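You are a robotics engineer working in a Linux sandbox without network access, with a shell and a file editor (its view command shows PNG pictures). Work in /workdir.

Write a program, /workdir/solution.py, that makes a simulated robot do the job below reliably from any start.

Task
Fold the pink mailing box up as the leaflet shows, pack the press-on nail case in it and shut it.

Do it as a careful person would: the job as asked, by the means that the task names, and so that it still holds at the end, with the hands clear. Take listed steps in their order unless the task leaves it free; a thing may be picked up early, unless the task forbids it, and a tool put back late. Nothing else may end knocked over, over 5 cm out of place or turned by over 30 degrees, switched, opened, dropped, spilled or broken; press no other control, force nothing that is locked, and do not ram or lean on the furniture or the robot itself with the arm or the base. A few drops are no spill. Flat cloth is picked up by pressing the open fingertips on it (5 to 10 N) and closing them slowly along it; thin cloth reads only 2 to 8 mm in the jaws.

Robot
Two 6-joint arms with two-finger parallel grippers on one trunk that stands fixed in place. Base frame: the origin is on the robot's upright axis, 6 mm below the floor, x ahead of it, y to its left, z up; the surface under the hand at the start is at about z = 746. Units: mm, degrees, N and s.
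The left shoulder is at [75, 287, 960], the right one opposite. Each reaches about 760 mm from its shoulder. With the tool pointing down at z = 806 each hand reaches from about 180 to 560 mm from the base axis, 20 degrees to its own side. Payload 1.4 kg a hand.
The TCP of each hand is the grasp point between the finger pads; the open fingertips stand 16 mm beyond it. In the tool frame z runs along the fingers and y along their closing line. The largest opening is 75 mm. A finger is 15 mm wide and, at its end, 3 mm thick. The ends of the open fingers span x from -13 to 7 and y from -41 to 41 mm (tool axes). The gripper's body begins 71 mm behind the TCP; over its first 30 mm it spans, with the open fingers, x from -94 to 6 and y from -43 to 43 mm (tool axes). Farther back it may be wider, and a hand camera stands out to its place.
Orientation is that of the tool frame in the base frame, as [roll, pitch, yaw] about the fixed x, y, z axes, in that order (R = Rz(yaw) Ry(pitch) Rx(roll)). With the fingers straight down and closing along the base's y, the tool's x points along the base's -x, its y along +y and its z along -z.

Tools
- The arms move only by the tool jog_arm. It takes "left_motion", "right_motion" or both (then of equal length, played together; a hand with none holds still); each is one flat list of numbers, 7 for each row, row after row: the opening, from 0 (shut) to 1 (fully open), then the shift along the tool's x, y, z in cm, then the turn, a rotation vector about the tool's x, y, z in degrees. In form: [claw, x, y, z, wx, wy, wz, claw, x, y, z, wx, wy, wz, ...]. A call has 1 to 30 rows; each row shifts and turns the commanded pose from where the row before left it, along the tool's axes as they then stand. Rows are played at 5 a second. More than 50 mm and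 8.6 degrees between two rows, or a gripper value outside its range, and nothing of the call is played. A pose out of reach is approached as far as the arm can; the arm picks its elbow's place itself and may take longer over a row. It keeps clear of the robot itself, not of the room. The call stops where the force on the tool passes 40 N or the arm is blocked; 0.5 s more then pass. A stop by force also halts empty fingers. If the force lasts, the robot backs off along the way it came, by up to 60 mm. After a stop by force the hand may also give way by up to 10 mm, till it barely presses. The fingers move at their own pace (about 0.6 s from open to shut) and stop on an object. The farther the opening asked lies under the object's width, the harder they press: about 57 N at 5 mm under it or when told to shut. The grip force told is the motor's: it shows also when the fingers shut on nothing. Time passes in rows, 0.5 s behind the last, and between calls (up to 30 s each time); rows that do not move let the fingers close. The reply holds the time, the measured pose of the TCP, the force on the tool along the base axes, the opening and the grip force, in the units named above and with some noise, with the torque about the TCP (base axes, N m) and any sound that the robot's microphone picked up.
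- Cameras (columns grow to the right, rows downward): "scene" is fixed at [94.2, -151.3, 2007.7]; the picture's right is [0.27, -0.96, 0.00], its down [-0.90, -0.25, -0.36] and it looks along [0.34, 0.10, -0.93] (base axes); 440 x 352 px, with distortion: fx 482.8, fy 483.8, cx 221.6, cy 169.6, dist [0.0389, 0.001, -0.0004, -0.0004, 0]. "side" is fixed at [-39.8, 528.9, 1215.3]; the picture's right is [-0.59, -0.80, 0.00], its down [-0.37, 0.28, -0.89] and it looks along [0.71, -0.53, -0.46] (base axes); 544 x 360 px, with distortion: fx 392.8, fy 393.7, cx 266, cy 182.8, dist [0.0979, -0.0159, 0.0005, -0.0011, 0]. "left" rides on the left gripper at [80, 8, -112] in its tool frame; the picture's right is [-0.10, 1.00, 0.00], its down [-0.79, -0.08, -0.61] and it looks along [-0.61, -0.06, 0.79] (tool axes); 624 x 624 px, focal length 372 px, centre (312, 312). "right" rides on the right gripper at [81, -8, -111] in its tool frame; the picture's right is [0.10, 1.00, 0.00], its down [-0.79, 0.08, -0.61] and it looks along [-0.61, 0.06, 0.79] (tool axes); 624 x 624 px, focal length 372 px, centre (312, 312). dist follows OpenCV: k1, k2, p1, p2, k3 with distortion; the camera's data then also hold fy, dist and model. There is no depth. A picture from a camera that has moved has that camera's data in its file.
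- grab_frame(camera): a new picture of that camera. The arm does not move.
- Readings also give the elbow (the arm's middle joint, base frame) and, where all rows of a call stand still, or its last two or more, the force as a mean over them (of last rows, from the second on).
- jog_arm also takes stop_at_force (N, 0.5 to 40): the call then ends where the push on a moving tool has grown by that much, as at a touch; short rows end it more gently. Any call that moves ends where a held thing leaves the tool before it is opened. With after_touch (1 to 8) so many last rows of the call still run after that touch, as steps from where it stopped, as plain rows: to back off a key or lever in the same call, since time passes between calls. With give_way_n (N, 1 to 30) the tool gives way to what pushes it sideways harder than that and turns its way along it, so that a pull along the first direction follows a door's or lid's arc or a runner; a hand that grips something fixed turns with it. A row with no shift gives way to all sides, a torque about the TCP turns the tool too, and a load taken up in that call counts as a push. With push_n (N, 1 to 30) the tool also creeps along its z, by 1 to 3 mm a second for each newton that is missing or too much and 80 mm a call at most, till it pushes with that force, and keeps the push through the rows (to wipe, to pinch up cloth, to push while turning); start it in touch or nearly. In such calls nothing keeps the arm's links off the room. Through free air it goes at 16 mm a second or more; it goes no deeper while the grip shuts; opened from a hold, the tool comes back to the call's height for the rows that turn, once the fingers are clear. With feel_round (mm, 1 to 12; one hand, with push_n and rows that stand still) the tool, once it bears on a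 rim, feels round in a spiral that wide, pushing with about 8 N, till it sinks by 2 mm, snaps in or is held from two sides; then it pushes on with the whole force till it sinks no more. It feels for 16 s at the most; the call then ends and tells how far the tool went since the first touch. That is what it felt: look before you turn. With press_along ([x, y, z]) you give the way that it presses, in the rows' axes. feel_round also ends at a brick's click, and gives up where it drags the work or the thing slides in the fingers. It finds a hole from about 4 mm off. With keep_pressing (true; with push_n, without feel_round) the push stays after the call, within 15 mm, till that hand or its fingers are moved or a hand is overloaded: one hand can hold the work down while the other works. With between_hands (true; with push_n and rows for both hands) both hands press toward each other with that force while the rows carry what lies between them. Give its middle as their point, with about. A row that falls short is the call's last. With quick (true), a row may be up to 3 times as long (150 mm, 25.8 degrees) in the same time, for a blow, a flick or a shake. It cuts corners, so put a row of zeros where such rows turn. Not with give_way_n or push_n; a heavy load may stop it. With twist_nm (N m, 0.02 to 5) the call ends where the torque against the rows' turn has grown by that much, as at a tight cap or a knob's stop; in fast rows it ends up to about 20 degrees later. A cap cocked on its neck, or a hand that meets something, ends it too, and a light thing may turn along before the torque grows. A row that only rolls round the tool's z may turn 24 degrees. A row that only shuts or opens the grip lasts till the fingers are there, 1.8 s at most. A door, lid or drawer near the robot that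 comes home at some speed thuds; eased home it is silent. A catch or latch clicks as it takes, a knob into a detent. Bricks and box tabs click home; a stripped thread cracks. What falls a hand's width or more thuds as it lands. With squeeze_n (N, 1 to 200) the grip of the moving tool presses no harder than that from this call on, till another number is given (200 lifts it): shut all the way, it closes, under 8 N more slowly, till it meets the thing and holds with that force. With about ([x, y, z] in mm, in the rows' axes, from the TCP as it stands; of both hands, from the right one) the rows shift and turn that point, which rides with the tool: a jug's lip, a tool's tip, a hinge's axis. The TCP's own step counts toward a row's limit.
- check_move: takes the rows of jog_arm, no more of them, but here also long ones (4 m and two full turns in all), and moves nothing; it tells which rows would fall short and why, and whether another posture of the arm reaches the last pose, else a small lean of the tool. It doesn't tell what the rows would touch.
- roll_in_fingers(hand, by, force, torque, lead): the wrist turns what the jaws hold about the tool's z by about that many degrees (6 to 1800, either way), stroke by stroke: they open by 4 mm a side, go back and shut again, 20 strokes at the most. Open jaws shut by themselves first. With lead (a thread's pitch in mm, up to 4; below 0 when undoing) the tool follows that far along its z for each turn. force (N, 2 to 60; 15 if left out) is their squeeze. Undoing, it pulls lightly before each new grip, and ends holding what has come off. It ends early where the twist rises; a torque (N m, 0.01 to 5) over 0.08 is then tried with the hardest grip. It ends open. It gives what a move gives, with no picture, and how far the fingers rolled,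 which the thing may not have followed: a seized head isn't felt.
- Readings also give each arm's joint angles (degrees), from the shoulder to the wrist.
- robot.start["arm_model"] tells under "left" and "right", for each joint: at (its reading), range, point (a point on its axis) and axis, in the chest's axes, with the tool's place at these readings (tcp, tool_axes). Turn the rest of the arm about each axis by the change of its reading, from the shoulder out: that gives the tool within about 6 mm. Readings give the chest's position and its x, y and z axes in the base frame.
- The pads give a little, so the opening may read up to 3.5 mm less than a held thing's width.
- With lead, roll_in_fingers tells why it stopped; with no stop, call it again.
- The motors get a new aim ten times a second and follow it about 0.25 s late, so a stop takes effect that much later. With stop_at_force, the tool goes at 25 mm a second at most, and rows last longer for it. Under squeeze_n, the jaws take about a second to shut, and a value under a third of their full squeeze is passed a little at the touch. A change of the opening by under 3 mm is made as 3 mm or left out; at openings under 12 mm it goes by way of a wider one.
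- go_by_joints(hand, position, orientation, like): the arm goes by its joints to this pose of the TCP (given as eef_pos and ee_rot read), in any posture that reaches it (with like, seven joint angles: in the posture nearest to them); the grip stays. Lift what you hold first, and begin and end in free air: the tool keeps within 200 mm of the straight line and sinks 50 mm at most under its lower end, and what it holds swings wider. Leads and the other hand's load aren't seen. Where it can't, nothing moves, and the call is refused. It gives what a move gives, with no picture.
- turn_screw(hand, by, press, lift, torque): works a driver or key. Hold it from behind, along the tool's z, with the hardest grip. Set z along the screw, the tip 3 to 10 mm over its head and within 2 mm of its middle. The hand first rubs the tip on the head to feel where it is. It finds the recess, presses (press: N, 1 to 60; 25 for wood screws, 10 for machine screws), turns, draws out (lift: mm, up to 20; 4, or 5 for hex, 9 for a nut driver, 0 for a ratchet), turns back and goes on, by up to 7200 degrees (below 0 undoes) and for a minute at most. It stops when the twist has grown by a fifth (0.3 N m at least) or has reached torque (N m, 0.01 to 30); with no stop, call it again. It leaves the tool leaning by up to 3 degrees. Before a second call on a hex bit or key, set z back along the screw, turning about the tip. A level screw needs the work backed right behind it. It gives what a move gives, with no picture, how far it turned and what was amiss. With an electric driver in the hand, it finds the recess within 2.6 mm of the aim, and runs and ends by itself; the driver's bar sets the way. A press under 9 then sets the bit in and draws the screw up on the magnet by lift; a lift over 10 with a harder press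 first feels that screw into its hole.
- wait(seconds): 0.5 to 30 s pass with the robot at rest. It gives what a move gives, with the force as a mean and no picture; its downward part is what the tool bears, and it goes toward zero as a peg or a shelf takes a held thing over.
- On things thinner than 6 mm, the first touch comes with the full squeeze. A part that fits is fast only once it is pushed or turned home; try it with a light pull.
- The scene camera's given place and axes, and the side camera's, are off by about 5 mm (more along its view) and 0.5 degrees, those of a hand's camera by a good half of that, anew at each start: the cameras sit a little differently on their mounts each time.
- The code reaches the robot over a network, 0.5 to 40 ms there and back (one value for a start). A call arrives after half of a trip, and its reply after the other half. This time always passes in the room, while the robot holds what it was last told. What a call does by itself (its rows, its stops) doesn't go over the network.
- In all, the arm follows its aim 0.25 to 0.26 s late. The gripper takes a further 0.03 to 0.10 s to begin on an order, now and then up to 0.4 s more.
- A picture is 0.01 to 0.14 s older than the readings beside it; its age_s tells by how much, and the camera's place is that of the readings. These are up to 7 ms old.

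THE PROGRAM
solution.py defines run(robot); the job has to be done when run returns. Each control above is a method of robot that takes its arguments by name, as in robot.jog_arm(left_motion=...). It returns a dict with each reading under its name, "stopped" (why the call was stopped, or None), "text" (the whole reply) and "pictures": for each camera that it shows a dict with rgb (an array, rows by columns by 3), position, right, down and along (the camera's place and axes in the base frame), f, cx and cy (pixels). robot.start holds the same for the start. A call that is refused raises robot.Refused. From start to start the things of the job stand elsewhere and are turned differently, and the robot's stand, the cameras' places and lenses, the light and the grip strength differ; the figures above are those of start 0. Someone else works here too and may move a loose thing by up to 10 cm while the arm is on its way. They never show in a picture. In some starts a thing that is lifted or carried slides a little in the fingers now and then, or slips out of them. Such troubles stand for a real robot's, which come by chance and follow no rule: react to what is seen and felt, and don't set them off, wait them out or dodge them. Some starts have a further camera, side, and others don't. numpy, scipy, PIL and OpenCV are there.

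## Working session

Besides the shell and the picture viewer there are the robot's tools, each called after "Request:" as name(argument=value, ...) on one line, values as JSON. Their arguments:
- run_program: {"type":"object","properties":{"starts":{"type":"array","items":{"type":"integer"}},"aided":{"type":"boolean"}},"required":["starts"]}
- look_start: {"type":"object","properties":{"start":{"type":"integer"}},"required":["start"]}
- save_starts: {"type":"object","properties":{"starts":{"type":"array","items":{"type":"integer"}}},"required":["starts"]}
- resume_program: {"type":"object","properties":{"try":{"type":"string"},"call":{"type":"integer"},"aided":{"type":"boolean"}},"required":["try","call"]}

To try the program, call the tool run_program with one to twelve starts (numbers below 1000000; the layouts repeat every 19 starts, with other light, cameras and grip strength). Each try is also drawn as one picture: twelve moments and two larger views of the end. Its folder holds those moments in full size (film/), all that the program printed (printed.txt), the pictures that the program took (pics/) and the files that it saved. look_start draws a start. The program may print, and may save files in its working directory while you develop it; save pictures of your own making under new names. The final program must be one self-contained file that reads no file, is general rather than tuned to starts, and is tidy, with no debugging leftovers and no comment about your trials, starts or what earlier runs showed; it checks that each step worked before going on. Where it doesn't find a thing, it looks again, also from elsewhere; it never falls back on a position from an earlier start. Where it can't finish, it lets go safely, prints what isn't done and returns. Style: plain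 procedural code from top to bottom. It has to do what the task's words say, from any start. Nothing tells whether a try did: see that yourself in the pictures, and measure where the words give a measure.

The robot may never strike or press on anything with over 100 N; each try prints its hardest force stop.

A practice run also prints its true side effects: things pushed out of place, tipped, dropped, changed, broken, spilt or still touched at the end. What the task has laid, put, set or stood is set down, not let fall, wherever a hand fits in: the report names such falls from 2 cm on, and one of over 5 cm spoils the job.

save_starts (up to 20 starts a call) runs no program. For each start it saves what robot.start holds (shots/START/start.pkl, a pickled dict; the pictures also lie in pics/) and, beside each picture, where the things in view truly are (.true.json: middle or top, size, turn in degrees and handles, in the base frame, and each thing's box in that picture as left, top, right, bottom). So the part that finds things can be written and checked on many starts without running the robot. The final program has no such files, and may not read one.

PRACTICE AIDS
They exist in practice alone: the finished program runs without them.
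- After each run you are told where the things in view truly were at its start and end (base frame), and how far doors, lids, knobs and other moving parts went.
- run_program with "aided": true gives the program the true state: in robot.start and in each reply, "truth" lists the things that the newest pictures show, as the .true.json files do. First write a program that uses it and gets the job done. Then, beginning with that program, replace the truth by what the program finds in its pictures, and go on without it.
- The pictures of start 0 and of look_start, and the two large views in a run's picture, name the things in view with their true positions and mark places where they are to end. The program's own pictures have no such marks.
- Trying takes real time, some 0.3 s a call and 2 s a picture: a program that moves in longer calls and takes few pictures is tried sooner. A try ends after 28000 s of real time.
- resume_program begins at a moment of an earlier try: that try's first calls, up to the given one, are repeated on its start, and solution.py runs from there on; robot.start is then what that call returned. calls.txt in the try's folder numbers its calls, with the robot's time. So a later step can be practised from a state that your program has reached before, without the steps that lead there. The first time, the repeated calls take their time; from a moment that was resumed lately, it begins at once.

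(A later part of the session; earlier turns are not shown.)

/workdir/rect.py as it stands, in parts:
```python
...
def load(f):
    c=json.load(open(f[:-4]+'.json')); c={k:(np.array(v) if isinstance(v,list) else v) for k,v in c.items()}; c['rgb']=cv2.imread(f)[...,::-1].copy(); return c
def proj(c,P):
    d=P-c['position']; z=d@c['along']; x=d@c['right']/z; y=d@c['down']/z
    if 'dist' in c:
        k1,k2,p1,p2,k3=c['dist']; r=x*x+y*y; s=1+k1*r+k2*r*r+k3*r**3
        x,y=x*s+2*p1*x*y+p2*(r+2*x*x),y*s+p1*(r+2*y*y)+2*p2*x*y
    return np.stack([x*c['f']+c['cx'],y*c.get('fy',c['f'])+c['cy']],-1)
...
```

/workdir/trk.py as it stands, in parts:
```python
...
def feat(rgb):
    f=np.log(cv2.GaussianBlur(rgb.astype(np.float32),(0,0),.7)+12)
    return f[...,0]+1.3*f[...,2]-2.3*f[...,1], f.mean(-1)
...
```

View /workdir/tmp/a.png

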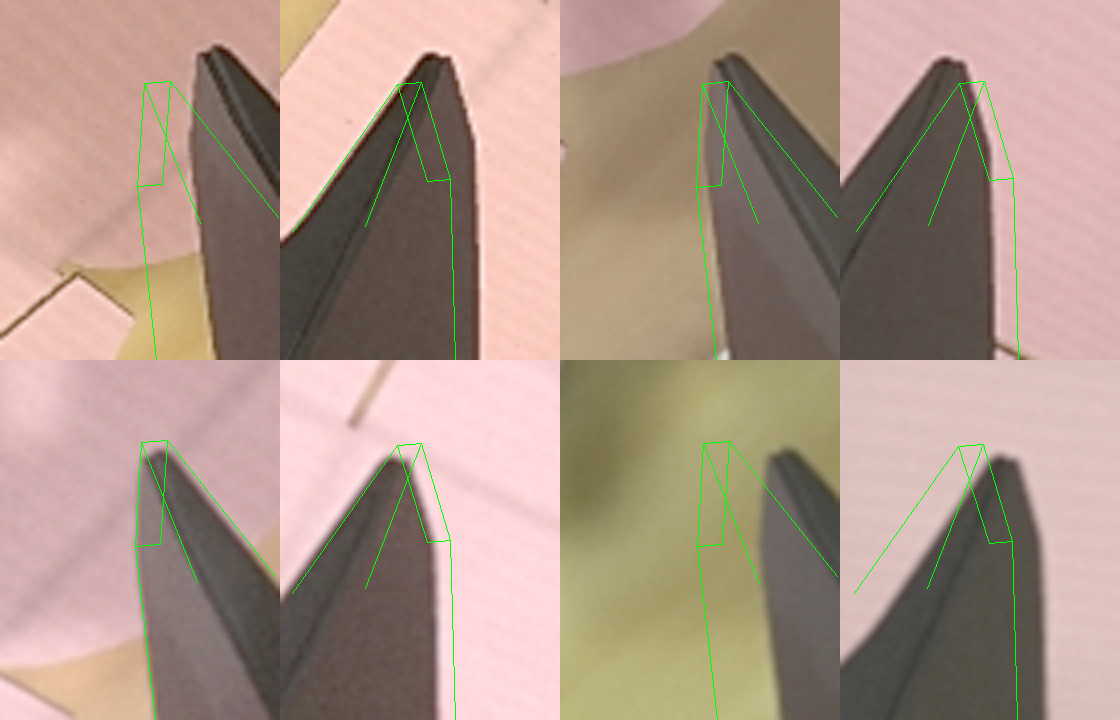

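```bash
cd /workdir; cat >> trk.py <<'E'
def finger_shift(c,p,R,w,inset=1.3):
    "where the camera truly sits against its given place (tool axes), from the outline of the fingertips"
    V=feat(c['rgb'])[1]; A=[]; b=[]; q=[]
    for s in (1,-1):
        K=np.array([(x,s*(w/2-inset+t),z) for x,t,z in ((6,5.2,0),(6,2.5,16),(6,0,16),(-6,0,16),(-24,0,-3.6))])
        U=proj(c,p+K@R.T); uv=[]; n=[]
        for a,e,m in zip(U,U[1:],(10,6,12,10)):
            t=(e-a)/np.linalg.norm(e-a); uv+=[a+(e-a)*(i+.5)/m for i in range(m)]; n+=[s*np.array([t[1],-t[0]])]*m
        uv=np.array(uv); n=np.array(n); n*=np.sign(-n[12,1]); d=np.zeros(2)
        for span,step,gap in ((28,1,2),(1.5,.125,1)):
            g=np.arange(-span,span+.01,step); D=d+np.stack(np.meshgrid(g,g),-1).reshape(-1,1,2)
            at=lambda k:cv2.remap(V,*np.moveaxis((uv+D+k*n-.5).astype(np.float32),-1,0),cv2.INTER_LINEAR)
            sc=np.tanh((at(gap)-at(-gap))/(.3*gap if gap>1 else 2)).mean(1); d=D[sc.argmax(),0]
            if gap>1: q.append(sc.max())
        X=p+R@K[1]; A+=list(np.array([proj(c,X-e)-proj(c,X) for e in R.T]).T); b+=list(d)
    x=np.linalg.lstsq(np.array(A),np.array(b),rcond=None)[0]
    return x,min(q),np.abs(np.array(A)@x-b).max()
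E
cat > t4.py <<'E'
import pickle,numpy as np,cv2
from trk import *
np.set_printoptions(precision=1,suppress=True)
X={'left':[],'right':[]}
for n in range(19):
    r=pickle.load(open(f'shots/{n}/start.pkl','rb')); s=''
    for h in X:
        c={k:(np.array(v) if isinstance(v,(list,tuple)) else v) for k,v in r['pictures'][h].items()}
        p=np.array(r[h+'_eef_pos']); R=Rot.from_euler('xyz',r[h+'_ee_rot'],degrees=True).as_matrix(); w=r[h+'_gripper_width']
        x,q,e=finger_shift(c,p,R,w); s+='%18s q%.2f e%.1f '%(x,q,e)
        if q>.6 and e<1.5: X[h].append(x)
    print(n,s)
for h in X: print(len(X[h]),np.mean(X[h],0),np.std(X[h],0))
E
python3 t4.py
```

```text
0   [-7.4 -4.8  6.8] q0.89 e0.8   [-5.   0.6  0.3] q0.94 e0.6 
1   [-0.7 -0.7  5.2] q0.85 e0.1   [-4.5  1.   1.6] q0.89 e0.4 
2   [-3.  -0.7  5.6] q0.97 e0.3   [-2.4 -0.4  6.3] q0.45 e0.3 
3   [-8.  -0.3  8.4] q0.68 e0.1   [-8.  -1.4  2.5] q0.36 e9.2 
4   [ 0.3 -1.3  5.5] q0.91 e0.2   [-5.9  0.8 10.3] q0.48 e0.6 
5   [-4.5 -1.3  8. ] q0.88 e0.1   [-2.5  0.1  4.6] q0.59 e0.1 
6   [-1.3 -0.4  4.4] q0.88 e0.5   [-4.3 -0.2  7.7] q0.63 e0.4 
7   [-3.1  0.3  7.9] q0.81 e0.3   [-8.2 -1.2  9.5] q0.63 e0.1 
8   [-5.6 -3.5 11.6] q0.75 e1.8   [-5.7  2.2  2.6] q0.37 e8.2 
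9   [-5.3 -3.4 11.2] q0.79 e0.8   [-2.3 -0.9  4.4] q0.68 e0.8 
10   [-3.6  0.1  4.7] q0.85 e0.0   [-4.5  0.9  8. ] q0.58 e0.2 
11   [-5.7 -2.5 11.2] q0.84 e0.6   [-3.  -2.3  5.4] q0.81 e0.4 
12   [-4.3 -5.3 10.4] q0.74 e0.7   [-8.2 -1.6 19.2] q0.34 e9.1 
13   [-7.1 -1.3  9.6] q0.77 e0.7   [-3.9  2.9  6.6] q0.85 e0.1 
14   [-7.9 -1.9 10. ] q0.78 e0.8   [-5.7 -0.6  2.9] q0.77 e0.5 
15   [-5.9 -0.5  8.9] q0.83 e0.8   [-5.1  1.3  4.7] q0.53 e0.3 
16   [-5.8 -2.   8.9] q0.85 e0.1   [-9.6  0.7  8.4] q0.85 e0.7 
17   [ 2.2 -1.2  3.7] q0.85 e0.1   [-1.  -0.7  7.4] q0.71 e0.1 
18   [-7.1 -2.9 10. ] q0.84 e0.2   [-5.8  1.8  7.5] q0.49 e0.6 
18 [-4.3 -1.7  7.8] [2.9 1.5 2.4]
10 [-4.8 -0.1  5.4] [2.5 1.4 2.9]
```

```bash
cd /workdir; sed -i "s/def finger_shift(c,p,R,w,inset=1.3)/def finger_shift(c,p,R,w,inset=-.7)/" trk.py; python3 t4.py | tail -21
```

```text
0   [-3.4 -4.3  0.3] q0.89 e0.5   [-1.2  0.2 -5.9] q0.94 e0.6 
1   [ 3.2 -0.3 -1.2] q0.85 e0.1   [-0.7  0.6 -4.6] q0.89 e0.4 
2   [ 0.8 -0.2 -0.8] q0.97 e0.3   [ 1.5 -0.8 -0. ] q0.45 e0.3 
3   [-4.1  0.2  1.8] q0.69 e0.0   [-4.1 -1.8 -4. ] q0.36 e9.3 
4   [ 4.1 -0.8 -0.9] q0.91 e0.1   [-1.9  0.4  3.6] q0.48 e0.7 
5   [-0.6 -0.9  1.5] q0.89 e0.0   [ 1.3 -0.3 -1.8] q0.59 e0.0 
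6   [ 2.4  0.  -2. ] q0.88 e0.5   [-0.4 -0.6  1.2] q0.63 e0.4 
7      [0.7 0.7 1.5] q0.81 e0.4   [-4.2 -1.6  2.8] q0.63 e0.0 
8   [-1.6 -3.1  4.8] q0.76 e1.8   [-1.8  1.8 -3.7] q0.37 e8.1 
9   [-1.3 -2.9  4.6] q0.80 e0.8   [ 1.5 -1.3 -1.9] q0.68 e0.8 
10   [ 0.2  0.5 -1.7] q0.85 e0.0   [-0.5  0.6  1.5] q0.59 e0.0 
11   [-1.7 -2.1  4.5] q0.85 e0.6   [ 0.8 -2.7 -0.9] q0.81 e0.4 
12   [-0.3 -4.9  3.8] q0.75 e0.8   [-4.  -2.  12.2] q0.33 e9.1 
13   [-3.1 -0.9  2.9] q0.78 e0.6   [-0.1  2.5  0.3] q0.85 e0.0 
14   [-3.8 -1.4  3.3] q0.80 e1.0   [-1.8 -1.  -3.4] q0.77 e0.5 
15   [-1.9 -0.1  2.3] q0.84 e0.8   [-1.2  0.9 -1.6] q0.53 e0.4 
16   [-1.9 -1.6  2.4] q0.85 e0.0   [-5.6  0.3  1.8] q0.86 e0.6 
17   [ 6.  -0.8 -2.6] q0.86 e0.1   [ 2.9 -1.1  1. ] q0.71 e0.0 
18   [-3.1 -2.4  3.4] q0.85 e0.2   [-1.9  1.4  1.1] q0.48 e0.6 
18 [-0.4 -1.2  1.3] [2.8 1.5 2.3]
10 [-0.9 -0.5 -1. ] [2.4 1.4 2.8]
```

```bash
cd /workdir; ls; wc -l *.py; cat ak.py; cat lib.py
```

```text
__pycache__
ak.py
caps.pkl
col.py
colfit.py
colfit2.py
ex.py
fing.py
fr.py
fr2.py
geo.py
kin.py
lib.py
mont.py
pics
rect.py
runs
scan.py
shots
solution.py
start0
steps.py
t1.py
t2.py
t3.py
t4.py
tmp
top.py
trk.py
   30 ak.py
    6 col.py
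   27 colfit.py
   26 colfit2.py
  153 ex.py
   16 fing.py
   12 fr.py
   10 fr2.py
   20 geo.py
   42 kin.py
  134 lib.py
   17 mont.py
   27 rect.py
   23 scan.py
   25 solution.py
   28 steps.py
   24 t1.py
   20 t2.py
   13 t3.py
   13 t4.py
   14 top.py
  158 trk.py
  838 total
import numpy as np
from scipy.spatial.transform import Rotation as Rot
SIGN={'left':1,'right':-1}
LO=np.array([-148,-88,2,-88,2,-118.]); HI=np.array([173,118,175,88,178,118.])
R0=np.array([[0,0,1],[0,1,0],[-1,0,0.]]); WR=np.array([-44,0,-166.3])
def turn(axis,deg):
    c,s=np.cos(np.radians(deg)),np.sin(np.radians(deg)); i,j=(axis+1)%3,(axis+2)%3
    R=np.eye(3); R[i,i]=R[j,j]=c; R[i,j]=-s; R[j,i]=s; return R
Rx=lambda a:turn(0,a); Ry=lambda a:turn(1,a); Rz=lambda a:turn(2,a)
def chain(h,q):
    s=SIGN[h]; A=Rz(-s*q[0]); p1=np.array([60,300*s,960.]); p2=p1+A@[20,0,0]
    p3=p2+A@Ry(q[1])@[0,0,264]; p4=p3+A@Ry(q[1]+q[2]-90)@[245,0,60]
    Bm=A@Ry(q[1]+q[2]+q[3]-90); p5=p4+Bm@[74,0,0]; R=Bm@Rz(s*(q[4]-90))@Rx(-s*q[5])@R0
    return p5-R@WR,R,np.array([p1,p2,p3,p4,p5,p5]),np.array([[0,0,-s],A[:,1],A[:,1],A[:,1],s*Bm[:,2],-s*R[:,2]])
def ik(h,p,R):
    "joints and margin (degrees; below 0 = out of reach)"
    s=SIGN[h]; W=p+R@WR-[60,300*s,960]; az=np.degrees(np.arctan2(W[1],W[0])); M=Rz(-az)@R@R0.T
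    b=np.arctan2(-M[2,0],M[0,0]); g=np.arcsin(np.clip(M[1,0],-1,1)); d=np.arctan2(-M[1,2],M[1,1])
    r=np.hypot(W[0],W[1])-20-74*np.cos(b); z=W[2]+74*np.sin(b); D=np.hypot(r,z); L1,L2=264,252.24
    e=np.degrees(np.arccos(np.clip((D*D-L1*L1-L2*L2)/(2*L1*L2),-1,1)))
    q2=np.degrees(np.arctan2(r,z)-np.arctan2(L2*np.sin(np.radians(e)),L1+L2*np.cos(np.radians(e)))); q3=e+13.76
    q=np.array([-s*az,q2,q3,np.degrees(b)+90-q2-q3,90+s*np.degrees(g),-s*np.degrees(d)])
    return q,min((q-LO).min(),(HI-q).min(),(L1+L2-D)/2)
if __name__=='__main__':
    import kin
    rng=np.random.default_rng(0)
    for h in SIGN:
        for i in range(3):
            q=np.array([20,40,70,50,90,0])+rng.uniform(-30,30,6); p,R=kin.fk(h,q); P,Q,a,b=chain(h,q)
            print(np.abs(p-P).max().round(2),np.abs(R-Q).max().round(4),(ik(h,P,Q)[0]-q).round(3),np.abs(kin.fk(h,q,True)[3]-b).max().round(3))
import numpy as np, pickle, cv2
from scipy.spatial.transform import Rotation as Rot
from ak import *
import trk
np.set_printoptions(precision=1,suppress=True,linewidth=200)
class G: pass
S=G()
L,Rr=H=('left','right')
KP=np.array([80,80,80,10,10,10.]); LAG=np.array([.27,.85,.7,.55,.38,.42]); JN=[0,1,3,4,5,6]
DOWN=np.diag([-1.,1,-1]); TIP=np.array([0,0,16.]); V=lambda *a:np.array(a,float)
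sin=lambda a:np.sin(np.radians(a)); cos=lambda a:np.cos(np.radians(a))
def other(h): return H[h==L]
def pose(h): return V(*S.r[h+'_eef_pos']),Rot.from_euler('xyz',S.r[h+'_ee_rot'],degrees=True).as_matrix()
def joints(h): return V(*S.r[h+'_joint angles'])[JN]
def width(h): return S.r[h+'_gripper_width']
def got(r):
    S.r=r; S.n+=1; note(r); S.log.append({k:v for k,v in r.items() if k!='pictures'})
    for k in r:
        if 'sound' in k or 'hear' in k or 'micro' in k: print('  SOUND',S.n,k,r[k])
def sync(h):
    S.cmd[h]=pose(h)
    got(S.robot.go_by_joints(hand=h,position=S.r[h+'_eef_pos'],orientation=S.r[h+'_ee_rot'],like=S.r[h+'_joint angles']))
    S.q[h]=ik(h,*S.cmd[h])[0]; S.dir[h]=np.zeros(6); S.F[h]=np.zeros(3)
def line(a,b,pt,mm,deg,n=None):
    w=Rot.from_matrix(a[1].T@b[1]).as_rotvec(); pa=a[0]+a[1]@pt; pb=b[0]+b[1]@pt
    n=n or max(1,int(np.ceil(max(np.linalg.norm(pb-pa)/mm,np.degrees(np.linalg.norm(w))/deg))))
    out=[]
    for i in range(1,n+1):
        R=a[1]@Rot.from_rotvec(w*i/n).as_matrix(); out.append((pa+(pb-pa)*i/n-R@pt,R))
    return out
def play(Q=None,**kw):
    "play the queued rows"
    Q={h:x for h,x in S.rows.items() if x}; S.rows={h:[] for h in H}
    if not Q: return True
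    n=max(len(x) for x in Q.values())
    Q={h:[(*chain(h,q)[:2],g) for q,g in (x+[x[-1]]*n)[:n]] for h,x in Q.items()}
    last=dict(S.cmd); P={h:[] for h in Q}; Z=np.zeros(3)
    for i in range(n):
        m=max(len(line(last[h],Q[h][i][:2],Z,48,8.3)) for h in Q)
        for h in Q:
            P[h]+=[(p,R,Q[h][i][2]) for p,R in line(last[h],Q[h][i][:2],Z,0,0,m)]; last[h]=Q[h][i][:2]
    for i in range(0,len(P[h]),30):
        args={}
        for h in P:
            out=[]
            for p,R,g in P[h][i:i+30]:
                p0,R0=S.cmd[h]
                out+=[min(1,g/75),*(R0.T@(p-p0)/10),*np.degrees(Rot.from_matrix(R0.T@R).as_rotvec())]; S.cmd[h]=(p,R)
            args[h+'_motion']=[float(x) for x in out]
        got(S.robot.jog_arm(**args,**kw))
        short=[k for k in S.r if 'out of reach' in k]
        if short or S.r['stopped']:
            print('  !',S.n,(S.r['stopped'] or '')[:90],[S.r[k] for k in short])
            for h in P: sync(h)
            return False
    return True
def row(h,q,F=(0,0,0),pt=TIP):
    P,R,pts,axs=chain(h,q)
    S.dir[h]=np.clip(S.dir[h]+(q-S.q[h])/.15,-1,1); S.q[h]=q; S.F[h]=V(*F)
    S.rows[h].append((q+LAG*S.dir[h]+np.degrees(np.cross(axs,(P+R@pt-pts)/1000)@S.F[h]/KP),S.w[h]))
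def want(h): return chain(h,S.q[h])[:2]
def path(h,p=None,R=None,w=None,F=(0,0,0),pt=TIP,mm=30,deg=7,n=None,hold=0):
    "queue a straight move; p, R and F are in the box's frame"
    o,B=S.B[h]; a=want(h); R=a[1] if R is None else B@R
    p=a[0]+a[1]@pt if p is None else o+B@p
    if w is not None: S.w[h]=w
    P=line(a,(p-R@pt,R),pt,mm,deg,n); F0=S.F[h]; F=B@V(*F)
    for i,(p,R) in enumerate(P+[P[-1]]*hold):
        q,m=ik(h,p,R)
        if m<0: print('  unreachable',h,p,q,m)
        row(h,np.clip(q,LO,HI),F0+(F-F0)*min(1,(i+1)/len(P)),pt)
def go(h,*a,squeeze=None,**k):
    path(h,*a,**k); return play(**({'squeeze_n':squeeze} if squeeze else {}))
def swing(h,q):
    q0=S.q[h]; n=int(np.abs(q-q0).max()/6)+1
    for i in range(1,n+1): row(h,q0+(q-q0)*i/n)
def at(h,pt=TIP):
    p,R=pose(h); o,B=S.B[h]; return B.T@(p+R@pt-o)
def rise(h,z=130):
    o,B=S.B[h]; p,R=want(h); p=p+R@TIP; q=S.q[h]
    for i in range(int(np.ceil((o[2]+z-p[2])/25))):
        p=p+[0,0,25]; q,m=ik(h,p-R@TIP,R)
        if m<2: q=S.q[h]-[0,4,0,0,0,0]; p,R=chain(h,q)[:2]; p=p+R@TIP
        row(h,q)
def travel(h,p,R,w,pt=TIP,z=130):
    "over the top to a pose in the box's frame"
    o,B=S.B[h]; rise(h,z); S.w[h]=w; P=o+B@p-B@R@pt; down=[]
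    for up in np.linspace(0,max(0,z-p[2]),int(max(0,z-p[2])/25)+2):
        q,m=ik(h,P+[0,0,up],B@R)
        down.append(q if m>2 or not down else down[-1]-[0,4,0,0,0,0])
    swing(h,down[-1])
    for q in down[-2::-1]: row(h,q)
    return play()
def park(h):
    rise(h); swing(h,V(0,0,95,80,90,0)); return play()
def margin(h,P,box=None):
    o,B=box or S.B[h]; return min(ik(h,o+B@(p-R@TIP),B@R)[1] for p,R in P)
def lean(out,a,fan=0,flip=1): return Rz(out)@Ry(-a)@Rx(fan)@Rz(90*flip)@DOWN
def heading(R): return np.degrees(np.arctan2(R[1,0],R[0,0]))
def pic(c):
    r=S.robot.grab_frame(camera=c); S.n+=1; note(r); return r['pictures'][c]
def hands(): return [(*pose(h),width(h)) for h in H]
def look(h,free=(),moved=False,sa=10):
    c=pic(h); m=trk.handmask(c,hands()); o,B=S.B[h]
    f=trk.fit(c,o,B,S.A,m,free,sa=sa)
    if f is None: print('look failed'); return
    o1,B1,S.A=f['pose']; S.B[h]=(o1,B1)
    if moved:
        Q=Rz(heading(B1)-heading(B)); o2,B2=S.B[other(h)]; S.B[other(h)]=(o2+(o1-o)*[1,1,0],Q@B2)
    cv2.imwrite('look%03d%s.jpg'%(S.n,h[0]),trk.draw(c,o1,B1,S.A,m)[::-1,::-1])
    if not getattr(S,'quiet',0): print('  look',h[0],S.n,'x',f['x'],'n',f['n'],'frac %.2f'%f['frac'],'tip',at(h),*['%s %.0f'%(k,S.A[k]) for k in free])
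    return f

# practice only
def note(r):
    for t in r.get('truth',[]): S.T[t['name'].replace('pink mailing box ','')]=t
def angles(): return {n:S.T[t]['now'] if t in S.T else 0 for n,t in trk.TRUE.items()}
def truebox():
    b=S.T['pink mailing box']; o=V(*b['centre'])-[0,0,1.5]; p=V(*S.T['back wall']['pivot'])-S.T['front wall']['pivot']
    return o,Rz(np.degrees(np.arctan2(p[1],p[0]))-90)
def st(*tag):
    o,R=truebox(); print(*tag,'#%d'%S.n,o.round().astype(int),'%.0f'%heading(R),'t%d'%S.T['pink mailing box']['tilt'],' '.join('%s=%.0f'%(n,a) for n,a in angles().items() if abs(a)>2.5))
def show(h,tag='',pt=TIP):
    p,R=pose(h); c,C=want(h); B=S.B[h][1]
    print('  ',tag,h[0],'at',at(h,pt),'err',B.T@(p+R@pt-c-C@pt),'F',B.T@S.r.get(h+'_mean force',S.r[h+'_wrist_force']),'w',width(h))
def mark(name):
    pickle.dump({k:v for k,v in S.__dict__.items() if k not in('robot','r','log')},open(name+'.pkl','wb')); print('MARK',name,'call',S.n)
def save(): pickle.dump(S.log,open('log.pkl','wb'))
def begin(robot,state=None):
    S.robot=robot; S.r=robot.start; S.log=[]; S.n=0; S.T={}; note(S.r)
    if state: S.__dict__.update(pickle.load(open('/workdir/runs/'+state+'.pkl','rb'))); note(S.r); return
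    S.cmd={};S.q={};S.dir={};S.F={};S.w={h:75 for h in H};S.rows={h:[] for h in H}; S.A={n:0. for n in trk.TRUE}
    for h in H: sync(h)
    S.B={h:truebox() for h in H}
```

```bash
cd /workdir; cat trk.py; cat steps.py; cat solution.py; cat rect.py
```

```text
import numpy as np, cv2
from scipy.spatial.transform import Rotation as Rot
from rect import proj,load,hit,ray
T=3.0
def mir(p): return [(-x,y) for x,y in p[::-1]]
def sym(p): return p+mir(p)
# name: (parent, hinge point, hinge axis, outline)
PAN={'base':(None,None,None,sym([(86.5,-69),(86.5,69)])),
 'front':('base',(0,-69),(-1,0),sym([(87.5,-112),(87.5,-69)])),
 'top':('front',(0,-112),(-1,0),sym([(84,-119),(84,-112)])),
 'inner':('top',(0,-119),(-1,0),sym([(29,-160),(31,-163),(64,-163),(66,-160),(81,-160),(83,-119)])),
 'back':('base',(0,69),(1,0),sym([(86.5,69),(86.5,112)])),
 'lid':('back',(0,112),(1,0),sym([(82.5,112),(82.5,240)])),
 'flap':('lid',(0,240),(1,0),sym([(76.5,240),(65.5,275)]))}
for s,n in ((1,'R'),(-1,'L')):
    f=(lambda p:p) if s>0 else mir
    PAN['side'+n]=('base',(s*86.5,0),(0,-s),f([(86.5,-65.7),(129.2,-65.7),(129.2,65.7),(86.5,65.7)]))
    PAN['fear'+n]=('side'+n,(0,-65.7),(-1,0),f([(89.5,-65.7),(89.5,-121.5),(117,-121.5),(127,-101),(127,-65.7)]))
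    PAN['bear'+n]=('side'+n,(0,65.7),(1,0),f([(89.5,65.7),(127,65.7),(127,96),(116,116),(89.5,116)]))
    PAN['wing'+n]=('lid',(s*82,0),(0,-s),f([(82.5,119),(90,121),(97,127),(105,137),(116,155.5),(116,219.5),(82.5,233)]))
NAMES=list(PAN)
TRUE={'front':'front wall','top':'wall top','inner':'inner wall','back':'back wall','lid':'lid','flap':'lid flap'}
for n,w in (('L','left'),('R','right')): TRUE.update({'side'+n:w+' side','fear'+n:w+' front ear','bear'+n:w+' back ear','wing'+n:w+' lid wing'})
def frames(A):
    F={'base':(np.eye(3),np.zeros(3))}
    for n in NAMES[1:]:
        par,p,ax,_=PAN[n]; p=np.array([*p,T/2]); Q=Rot.from_rotvec(np.radians(A.get(n,0))*np.array([*ax,0])).as_matrix()
        R,t=F[par]; F[n]=(R@Q,t+R@(p-Q@p))
    return F
def inpoly(P,x,y):
    P=np.array(P); ins=np.zeros(x.shape,bool)
    for (a,b),(c,d) in zip(P,np.roll(P,-1,0)):
        if b!=d: ins^=((b>y)!=(d>y))&(x<(c-a)*(y-b)/(d-b)+a)
    return ins
def samples(step=4):
    out=[]
    for k,n in enumerate(NAMES):
        P=np.array(PAN[n][3],float)
        polys=[P]
        if n=='base': polys+=[np.array(q) for q in (SLOT,mir(SLOT))]
        for P in polys:
          for a,b in zip(P,np.roll(P,-1,0)):
            L=np.linalg.norm(b-a); m=max(1,int(L/step)); u=(b-a)/L; nr=np.array([u[1],-u[0]])
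            for t in (np.arange(m)+.5)/m:
                p=a+(b-a)*t; o=p+nr*.3
                nb=[j for j,x in enumerate(NAMES) if x!=n and inpoly(PAN[x][3],o[:1],o[1:])[0]]
                out.append((k,*p,*nr,nb[0] if nb else -1))
    return np.array(out)
SLOT=[(29,-65),(29,-60.3),(66,-60.3),(66,-65)]
SM=samples()

def feat(rgb):
    f=np.log(cv2.GaussianBlur(rgb.astype(np.float32),(0,0),.7)+12)
    return f[...,0]+1.3*f[...,2]-2.3*f[...,1], f.mean(-1)
def hulls(w):
    out=[]
    for s in (1,-1):
        f=lambda rows:np.array([(x,s*(w/2+y),z) for xs,t,z in rows for x in xs for y in (0,t)],float)
        out+=[f([((-6,6),2.5,16),((-28,6),7,-8)]),f([((-28,6),7,-8),((-65,6),23,-46)]),f([((-94,7),24,-52),((-94,7),24,-71),((-65,6),23,-46)])]
    bx=lambda xs,ys,zs:np.array([(x,y,z) for x in xs for y in ys for z in zs],float)
    return out+[bx((-94,8),(-45,45),(-66,-95)),bx((-80,-8),(-36,36),(-95,-200))]
def handmask(c,hands,grow=5):
    m=np.zeros(c['rgb'].shape[:2],np.uint8)
    for p,R,w in hands:
        for H in hulls(w):
            P=p+H@R.T; P=P[(P-c['position'])@c['along']>5]
            if len(P)>2: cv2.fillConvexPoly(m,cv2.convexHull(np.clip(proj(c,P),-3000,3000).astype(np.int32)),1)
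    return cv2.dilate(m,np.ones((2*grow+1,)*2,np.uint8))
def hidden(P,k,eye,F):
    hid=np.zeros(len(P),bool)
    for j,n in enumerate(NAMES):
        R,t=F[n]; e=R.T@(eye-t); Q=(P-t)@R
        for z in (0.1,T-.1):
            s=(z-e[2])/(Q[:,2]-e[2]+1e-9); X=e+s[:,None]*(Q-e)
            hid|=(s>0)&(s<.995)&(k!=j)&inpoly(PAN[n][3],X[:,0],X[:,1])
    return hid
def place(L,k,F):
    R=np.array([F[n][0] for n in NAMES])[k]; t=np.array([F[n][1] for n in NAMES])[k]
    return np.einsum('nij,nj->ni',R,L)+t
def visible(c,o,R,A,mask,skip=()):
    F=frames(A); eye=R.T@(c['position']-o)
    S=SM[(SM[:,5]<0)&~np.isin(SM[:,0],[NAMES.index(n) for n in skip])]; k=S[:,0].astype(int)
    h=np.array([(F[n][0].T@(eye-F[n][1]))[2] for n in NAMES])[k]
    L=np.c_[S[:,1:3],np.where(h>T/2,T,0)]; P=place(L,k,F)
    W=lambda L:o+place(L,k,F)@R.T
    front=(W(L)-c['position'])@c['along']>30
    uv=proj(c,W(L)); tg=proj(c,W(L+np.c_[-S[:,4],S[:,3],0*h]))-uv; ou=proj(c,W(L+np.c_[S[:,3:5],0*h]))-uv
    n=np.c_[tg[:,1],-tg[:,0]]; n/=np.linalg.norm(n,axis=1,keepdims=True)+1e-9; wide=(n*ou).sum(1); n*=np.sign(wide)[:,None]
    Hh,Ww=mask.shape; ok=front&(uv>4).all(1)&(uv<[Ww-5,Hh-5]).all(1)&(abs(h)>.12*np.linalg.norm(P-eye,axis=1))
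    ok[ok]=mask[uv[ok,1].astype(int),uv[ok,0].astype(int)]==0
    ok[ok]=~hidden(P[ok],k[ok],eye,F)
    return L[ok],k[ok],uv[ok],n[ok]
def profile(img,uv,n,r):
    s=np.arange(-r,r+1.); P=(uv[:,None]+s[None,:,None]*n[:,None]-.5).astype(np.float32)
    return cv2.remap(img,P[...,0],P[...,1],cv2.INTER_LINEAR,borderMode=cv2.BORDER_REPLICATE)
def fit(c,o,R,A,mask,free=(),radii=(12,8,5,3,3),sig=(8,3),skip=(),sa=10,wide=50):
    M,V=feat(c['rgb']); A0=dict(A); x=np.zeros(6+len(free)); piv=c['position']+c['along']*140
    sg=np.r_[[sig[0]]*3,[sig[1]]*3,[sa]*len(free)]; rng=np.random.default_rng(0); mk=mask.astype(np.float32)
    def state(x):
        Q=Rot.from_rotvec(np.radians(x[3:6])).as_matrix()
        return piv+Q@(o-piv)+x[:3],Q@R,{**A0,**{n:A0.get(n,0)+d for n,d in zip(free,x[6:])}}
    def measure(x,r):
        L,k,uv,n=visible(c,*state(x),mask,skip)
        if len(L)<10: return None
        p=profile(M,uv,n,r+3); bad=profile(mk,uv,n,r+3)[:,2:-2]>0
        g=(p[:,:-4]+p[:,1:-3]-p[:,3:-1]-p[:,4:])/2; g[bad]=0
        def res(x):
            o1,R1,A1=state(x); return ((proj(c,o1+place(L,k,frames(A1))@R1.T)-uv)*n).sum(1)
        e=res(x); return L,k,uv,n,g,np.array([(res(x+.01*v)-e)/.01 for v in np.eye(len(x))]).T
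    for r in ((wide,wide//2) if wide else ()):
        m=measure(x,r)
        if m is None: return None
        L,k,uv,n,g,J=m; g=np.clip((g-.04)/.12,0,1).astype(np.float32); a=np.arange(len(g))
        D=rng.normal(size=(3000,len(x)))*sg*(r/wide)
        for b in (6,4,3,2,1.5):
            G=cv2.GaussianBlur(cv2.dilate(g,np.ones((1,2*int(b/2)+1),np.uint8)),(0,1),b/2,sigmaY=.01); G[:,[0,-1]]=0
            sc=G[a,np.clip(np.rint(D@J.T).astype(int)+r+1,0,2*r+2)].sum(1)-1.5*(((x+D)/sg)**2).sum(1)
            E=D[np.argsort(-sc)[:40]]
            C=np.linalg.inv(J.T@J/len(J)/b**2*len(x)+np.diag(4/sg**2))
            D=np.r_[E,E[rng.integers(0,40,1500)]+rng.multivariate_normal(0*x,C,1500)]
        x=x+E[0]
    for r in radii:
        m=measure(x,r)
        if m is None: return None
        L,k,uv,n,g,J=m
        s=np.arange(-r-1,r+2.); i=(np.minimum(g,.3)*(1-.5*(s/r)**2)+g*.05)[:,1:-1].argmax(1)+1; a=np.arange(len(i))
        g0,g1,g2=g[a,i-1],g[a,i],g[a,i+1]
        d=s[i]+np.clip(.5*(g0-g2)/np.minimum(g0-2*g1+g2,-1e-6),-.5,.5); w=np.clip((g1-.04)/.1,0,1); dx=0*x
        for sc in (r/2,r/3,r/4,r/5):
            ww=w/(1+((J@dx-d)/max(sc,.8))**2)**2/max(1,r/4)**2*.3
            Hs=J.T@(J*ww[:,None])+np.diag(1/sg**2); dx=np.linalg.solve(Hs,J.T@(ww*d)-x/sg**2)
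        x=x+dx
    e=J@dx-d; good=(abs(e)<1.5)&(w>.3)
    return dict(pose=state(x),n=len(e),frac=good.mean(),rms=np.sqrt((e[good]**2).mean()),sd=np.sqrt(np.diag(np.linalg.inv(Hs))),x=x,good=good,L=L,k=k,e=e)
def draw(c,o,R,A,mask=None,im=None):
    im=c['rgb'][...,::-1].copy() if im is None else im
    mask=np.zeros(im.shape[:2],np.uint8) if mask is None else mask
    L,k,uv,n=visible(c,o,R,A,mask)
    for u in uv: cv2.circle(im,tuple(((u-.5)*4).round().astype(int)),3,(0,255,0),-1,cv2.LINE_AA,2)
    cv2.drawContours(im,cv2.findContours(mask,cv2.RETR_LIST,cv2.CHAIN_APPROX_NONE)[0],-1,(255,128,0),1)
    return im
def finger_shift(c,p,R,w,inset=-.7):
    "where the camera truly sits against its given place (tool axes), from the outline of the fingertips"
    V=feat(c['rgb'])[1]; A=[]; b=[]; q=[]
    for s in (1,-1):
        K=np.array([(x,s*(w/2-inset+t),z) for x,t,z in ((6,5.2,0),(6,2.5,16),(6,0,16),(-6,0,16),(-24,0,-3.6))])
        U=proj(c,p+K@R.T); uv=[]; n=[]
        for a,e,m in zip(U,U[1:],(10,6,12,10)):
            t=(e-a)/np.linalg.norm(e-a); uv+=[a+(e-a)*(i+.5)/m for i in range(m)]; n+=[s*np.array([t[1],-t[0]])]*m
        uv=np.array(uv); n=np.array(n); n*=np.sign(-n[12,1]); d=np.zeros(2)
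        for span,step,gap in ((28,1,2),(1.5,.125,1)):
            g=np.arange(-span,span+.01,step); D=d+np.stack(np.meshgrid(g,g),-1).reshape(-1,1,2)
            at=lambda k:cv2.remap(V,*np.moveaxis((uv+D+k*n-.5).astype(np.float32),-1,0),cv2.INTER_LINEAR)
            sc=np.tanh((at(gap)-at(-gap))/(.3*gap if gap>1 else 2)).mean(1); d=D[sc.argmax(),0]
            if gap>1: q.append(sc.max())
        X=p+R@K[1]; A+=list(np.array([proj(c,X-e)-proj(c,X) for e in R.T]).T); b+=list(d)
    x=np.linalg.lstsq(np.array(A),np.array(b),rcond=None)[0]
    return x,min(q),np.abs(np.array(A)@x-b).max()
from lib import *
CREASE={'sideL':((-86.5,0),180,43),'sideR':((86.5,0),0,43),'inner':((0,-119),-90,41),'wingL':((-82,190),180,34),'wingR':((82,190),0,34),'flap':((0,240),90,35)}
def rest(a): return max(0,.57*a-5)
def choose(name,leans=(-8,20,48),hands=H,box=None):
    p,out,wd=CREASE[name]; p=V(*p,3)
    opts=[(margin(h,[(p,lean(out,a,fan,flip)) for a in leans],box),h,fan,flip) for h in hands for fan in (0,10,-10,20,-20,30,-30) for flip in (1,-1)]
    m,h,fan,flip=max(opts,key=lambda o:min(o[0],8)-abs(o[2])/8+o[0]/100)
    return min(m,8)-abs(fan)/8,h,fan,flip
def raise_panel(name,h,fan,flip,strokes=5):
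    p,out,wd=CREASE[name]; u=V(cos(out),sin(out),0); P=V(*p,3)-2.5*u
    R=lambda a:lean(out,a,fan,flip); side=-np.sign(R(0)[:,1]@u); x=6*np.sign(-R(0)[2,0]) if fan else 0
    pt=lambda w:V(x,side*w/2,16); w0=wd+13; F=(0,0,-22); up=V(0,0,1)
    travel(h,P+55*up,R(-4),w0,pt(w0)); look(h,moved=True)
    go(h,P+14*up,R(-4),pt=pt(w0),mm=15); look(h)
    path(h,P,R(-4),pt=pt(w0),mm=6,hold=1); go(h,F=F,pt=pt(w0),n=3); show(h,'down',pt(w0))
    for i in range(strokes):
        a0=-4 if i==0 else -8
        go(h,P,R(a0),0,F,pt(wd),n=2,hold=5,squeeze=15); w=width(h); st(' clamp',w)
        if w<8: break
        go(h,P,R(45),0,F,pt(w),deg=3); st(' bent',width(h)); show(h,'',pt(w))
        path(h,P,R(45),w0,F,pt(w0),n=3); go(h,P,R(-8),w0,F,pt(w0),deg=5); st(' back')
    go(h,P,R(a0),0,(0,0,-8),pt(3),n=3); show(h,'pinch',pt(3))
    return P,R,pt,u
def overbend(name,h,P,R,pt,u,top=48):
    for a in np.linspace(0,top,5): path(h,P-u*5*a/48,R(a),0,(0,0,-8),pt(3),deg=4)
    play(); st(' over'); show(h,'',pt(3))
    go(h,P,R(-5),0,(0,0,-3),pt(3),deg=5); go(h,w=25,hold=3); go(h,P+[0,0,60],R(-5),pt=pt(3)); st(' rest')
    S.A[name]=rest(90+top); look(h,(name,),True)
import sys; sys.path.insert(0,'/workdir')
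from steps import *
def trial(name,a0,sq,fz,ins):
    m,h,fan,flip=choose(name,(-10,20,42))
    if S.last!=h: park(other(h))
    S.last=h
    p,out,wd=CREASE[name]; u=V(cos(out),sin(out),0); P=V(*p,3)-ins*u
    R=lambda a:lean(out,a,fan,flip); side=-np.sign(R(0)[:,1]@u); x=6*np.sign(-R(0)[2,0]) if fan else 0
    pt=lambda w:V(x,side*w/2,16); w0=wd+13; F=(0,0,-fz); up=V(0,0,1)
    travel(h,P+55*up,R(a0),w0,pt(w0)); look(h,moved=True)
    go(h,P+14*up,R(a0),pt=pt(w0),mm=15); look(h)
    path(h,P+2*up,R(a0),pt=pt(w0),mm=6,hold=1); go(h,P,F=F,pt=pt(w0),n=3); keep=S.B[h]
    go(h,P,R(a0),0,F,pt(wd),n=2,hold=5,squeeze=sq); w=width(h); look(h)
    uz=lambda p:'(%.1f %.1f)'%((p-V(*CREASE[name][0],0))@u,p[2])
    s='%s %s fan%d a0=%d sq=%d F=%d in%s out%s w%.1f:'%(name,h[0],fan,a0,sq,fz,uz(at(h,pt(w))),uz(at(h,pt(-w))),w); S.B[h]=keep
    for a in (0,5,10,16,24,32,42):
        go(h,P,R(a),0,F,pt(w),deg=3); s+=' %.0f/%.0f'%(angles()[name],width(h))
        if width(h)<wd-12: break
    go(h,P,None,w0,(0,0,-3),pt(w0),n=3,hold=2); go(h,P+40*up,pt=pt(w0)); print(s,'rest %.0f'%angles()[name]); S.A[name]=angles()[name]
def run(robot):
    begin(robot); S.quiet=1; S.last=None
    T=[(-8,12,22,3),(-8,18,25,3),(-12,12,22,3),(-4,10,22,3),(-8,8,18,3),(-6,12,22,0)]
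    k=int(S.B[L][0][0])%6
    for n,t in zip(('sideL','sideR','wingL','wingR','flap','inner'),T[k:]+T[:k]): trial(n,*t)
    save()
import json,cv2,numpy as np
def load(f):
    c=json.load(open(f[:-4]+'.json')); c={k:(np.array(v) if isinstance(v,list) else v) for k,v in c.items()}; c['rgb']=cv2.imread(f)[...,::-1].copy(); return c
def proj(c,P):
    d=P-c['position']; z=d@c['along']; x=d@c['right']/z; y=d@c['down']/z
    if 'dist' in c:
        k1,k2,p1,p2,k3=c['dist']; r=x*x+y*y; s=1+k1*r+k2*r*r+k3*r**3
        x,y=x*s+2*p1*x*y+p2*(r+2*x*x),y*s+p1*(r+2*y*y)+2*p2*x*y
    return np.stack([x*c['f']+c['cx'],y*c.get('fy',c['f'])+c['cy']],-1)
def rect(c,o,yaw,s=3,x=(-150,150),y=(-180,300)):
    X,Y=np.meshgrid(np.arange(x[0],x[1],1/s),np.arange(y[1],y[0],-1/s))
    a=np.radians(yaw); P=np.stack([o[0]+X*np.cos(a)-Y*np.sin(a),o[1]+X*np.sin(a)+Y*np.cos(a),X*0+o[2]],-1)
    uv=proj(c,P).astype(np.float32)
    return cv2.remap(c['rgb'],uv[...,0],uv[...,1],cv2.INTER_CUBIC)
if __name__=='__main__':
    from mont import mont
    ims=[rect(load(f'runs/003_start17/pics/{n}_left.png'),[476,105,741],58.9,2)[...,::-1] for n in ('031','034','045')]
    mont(ims,'tmp/a.png',3)
def ray(c,uv):
    uv=np.array(uv,float); x=(uv[...,0]-c['cx'])/c['f']; y=(uv[...,1]-c['cy'])/c.get('fy',c['f'])
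    if 'dist' in c:
        x0,y0=x,y
        for _ in range(5):
            r=x*x+y*y; s=1+c['dist'][0]*r+c['dist'][1]*r*r; x,y=x0/s,y0/s
    return x[...,None]*c['right']+y[...,None]*c['down']+c['along']
def hit(c,uv,z):
    d=ray(c,uv); return c['position']+d*((z-c['position'][2])/d[...,2])[...,None]
```

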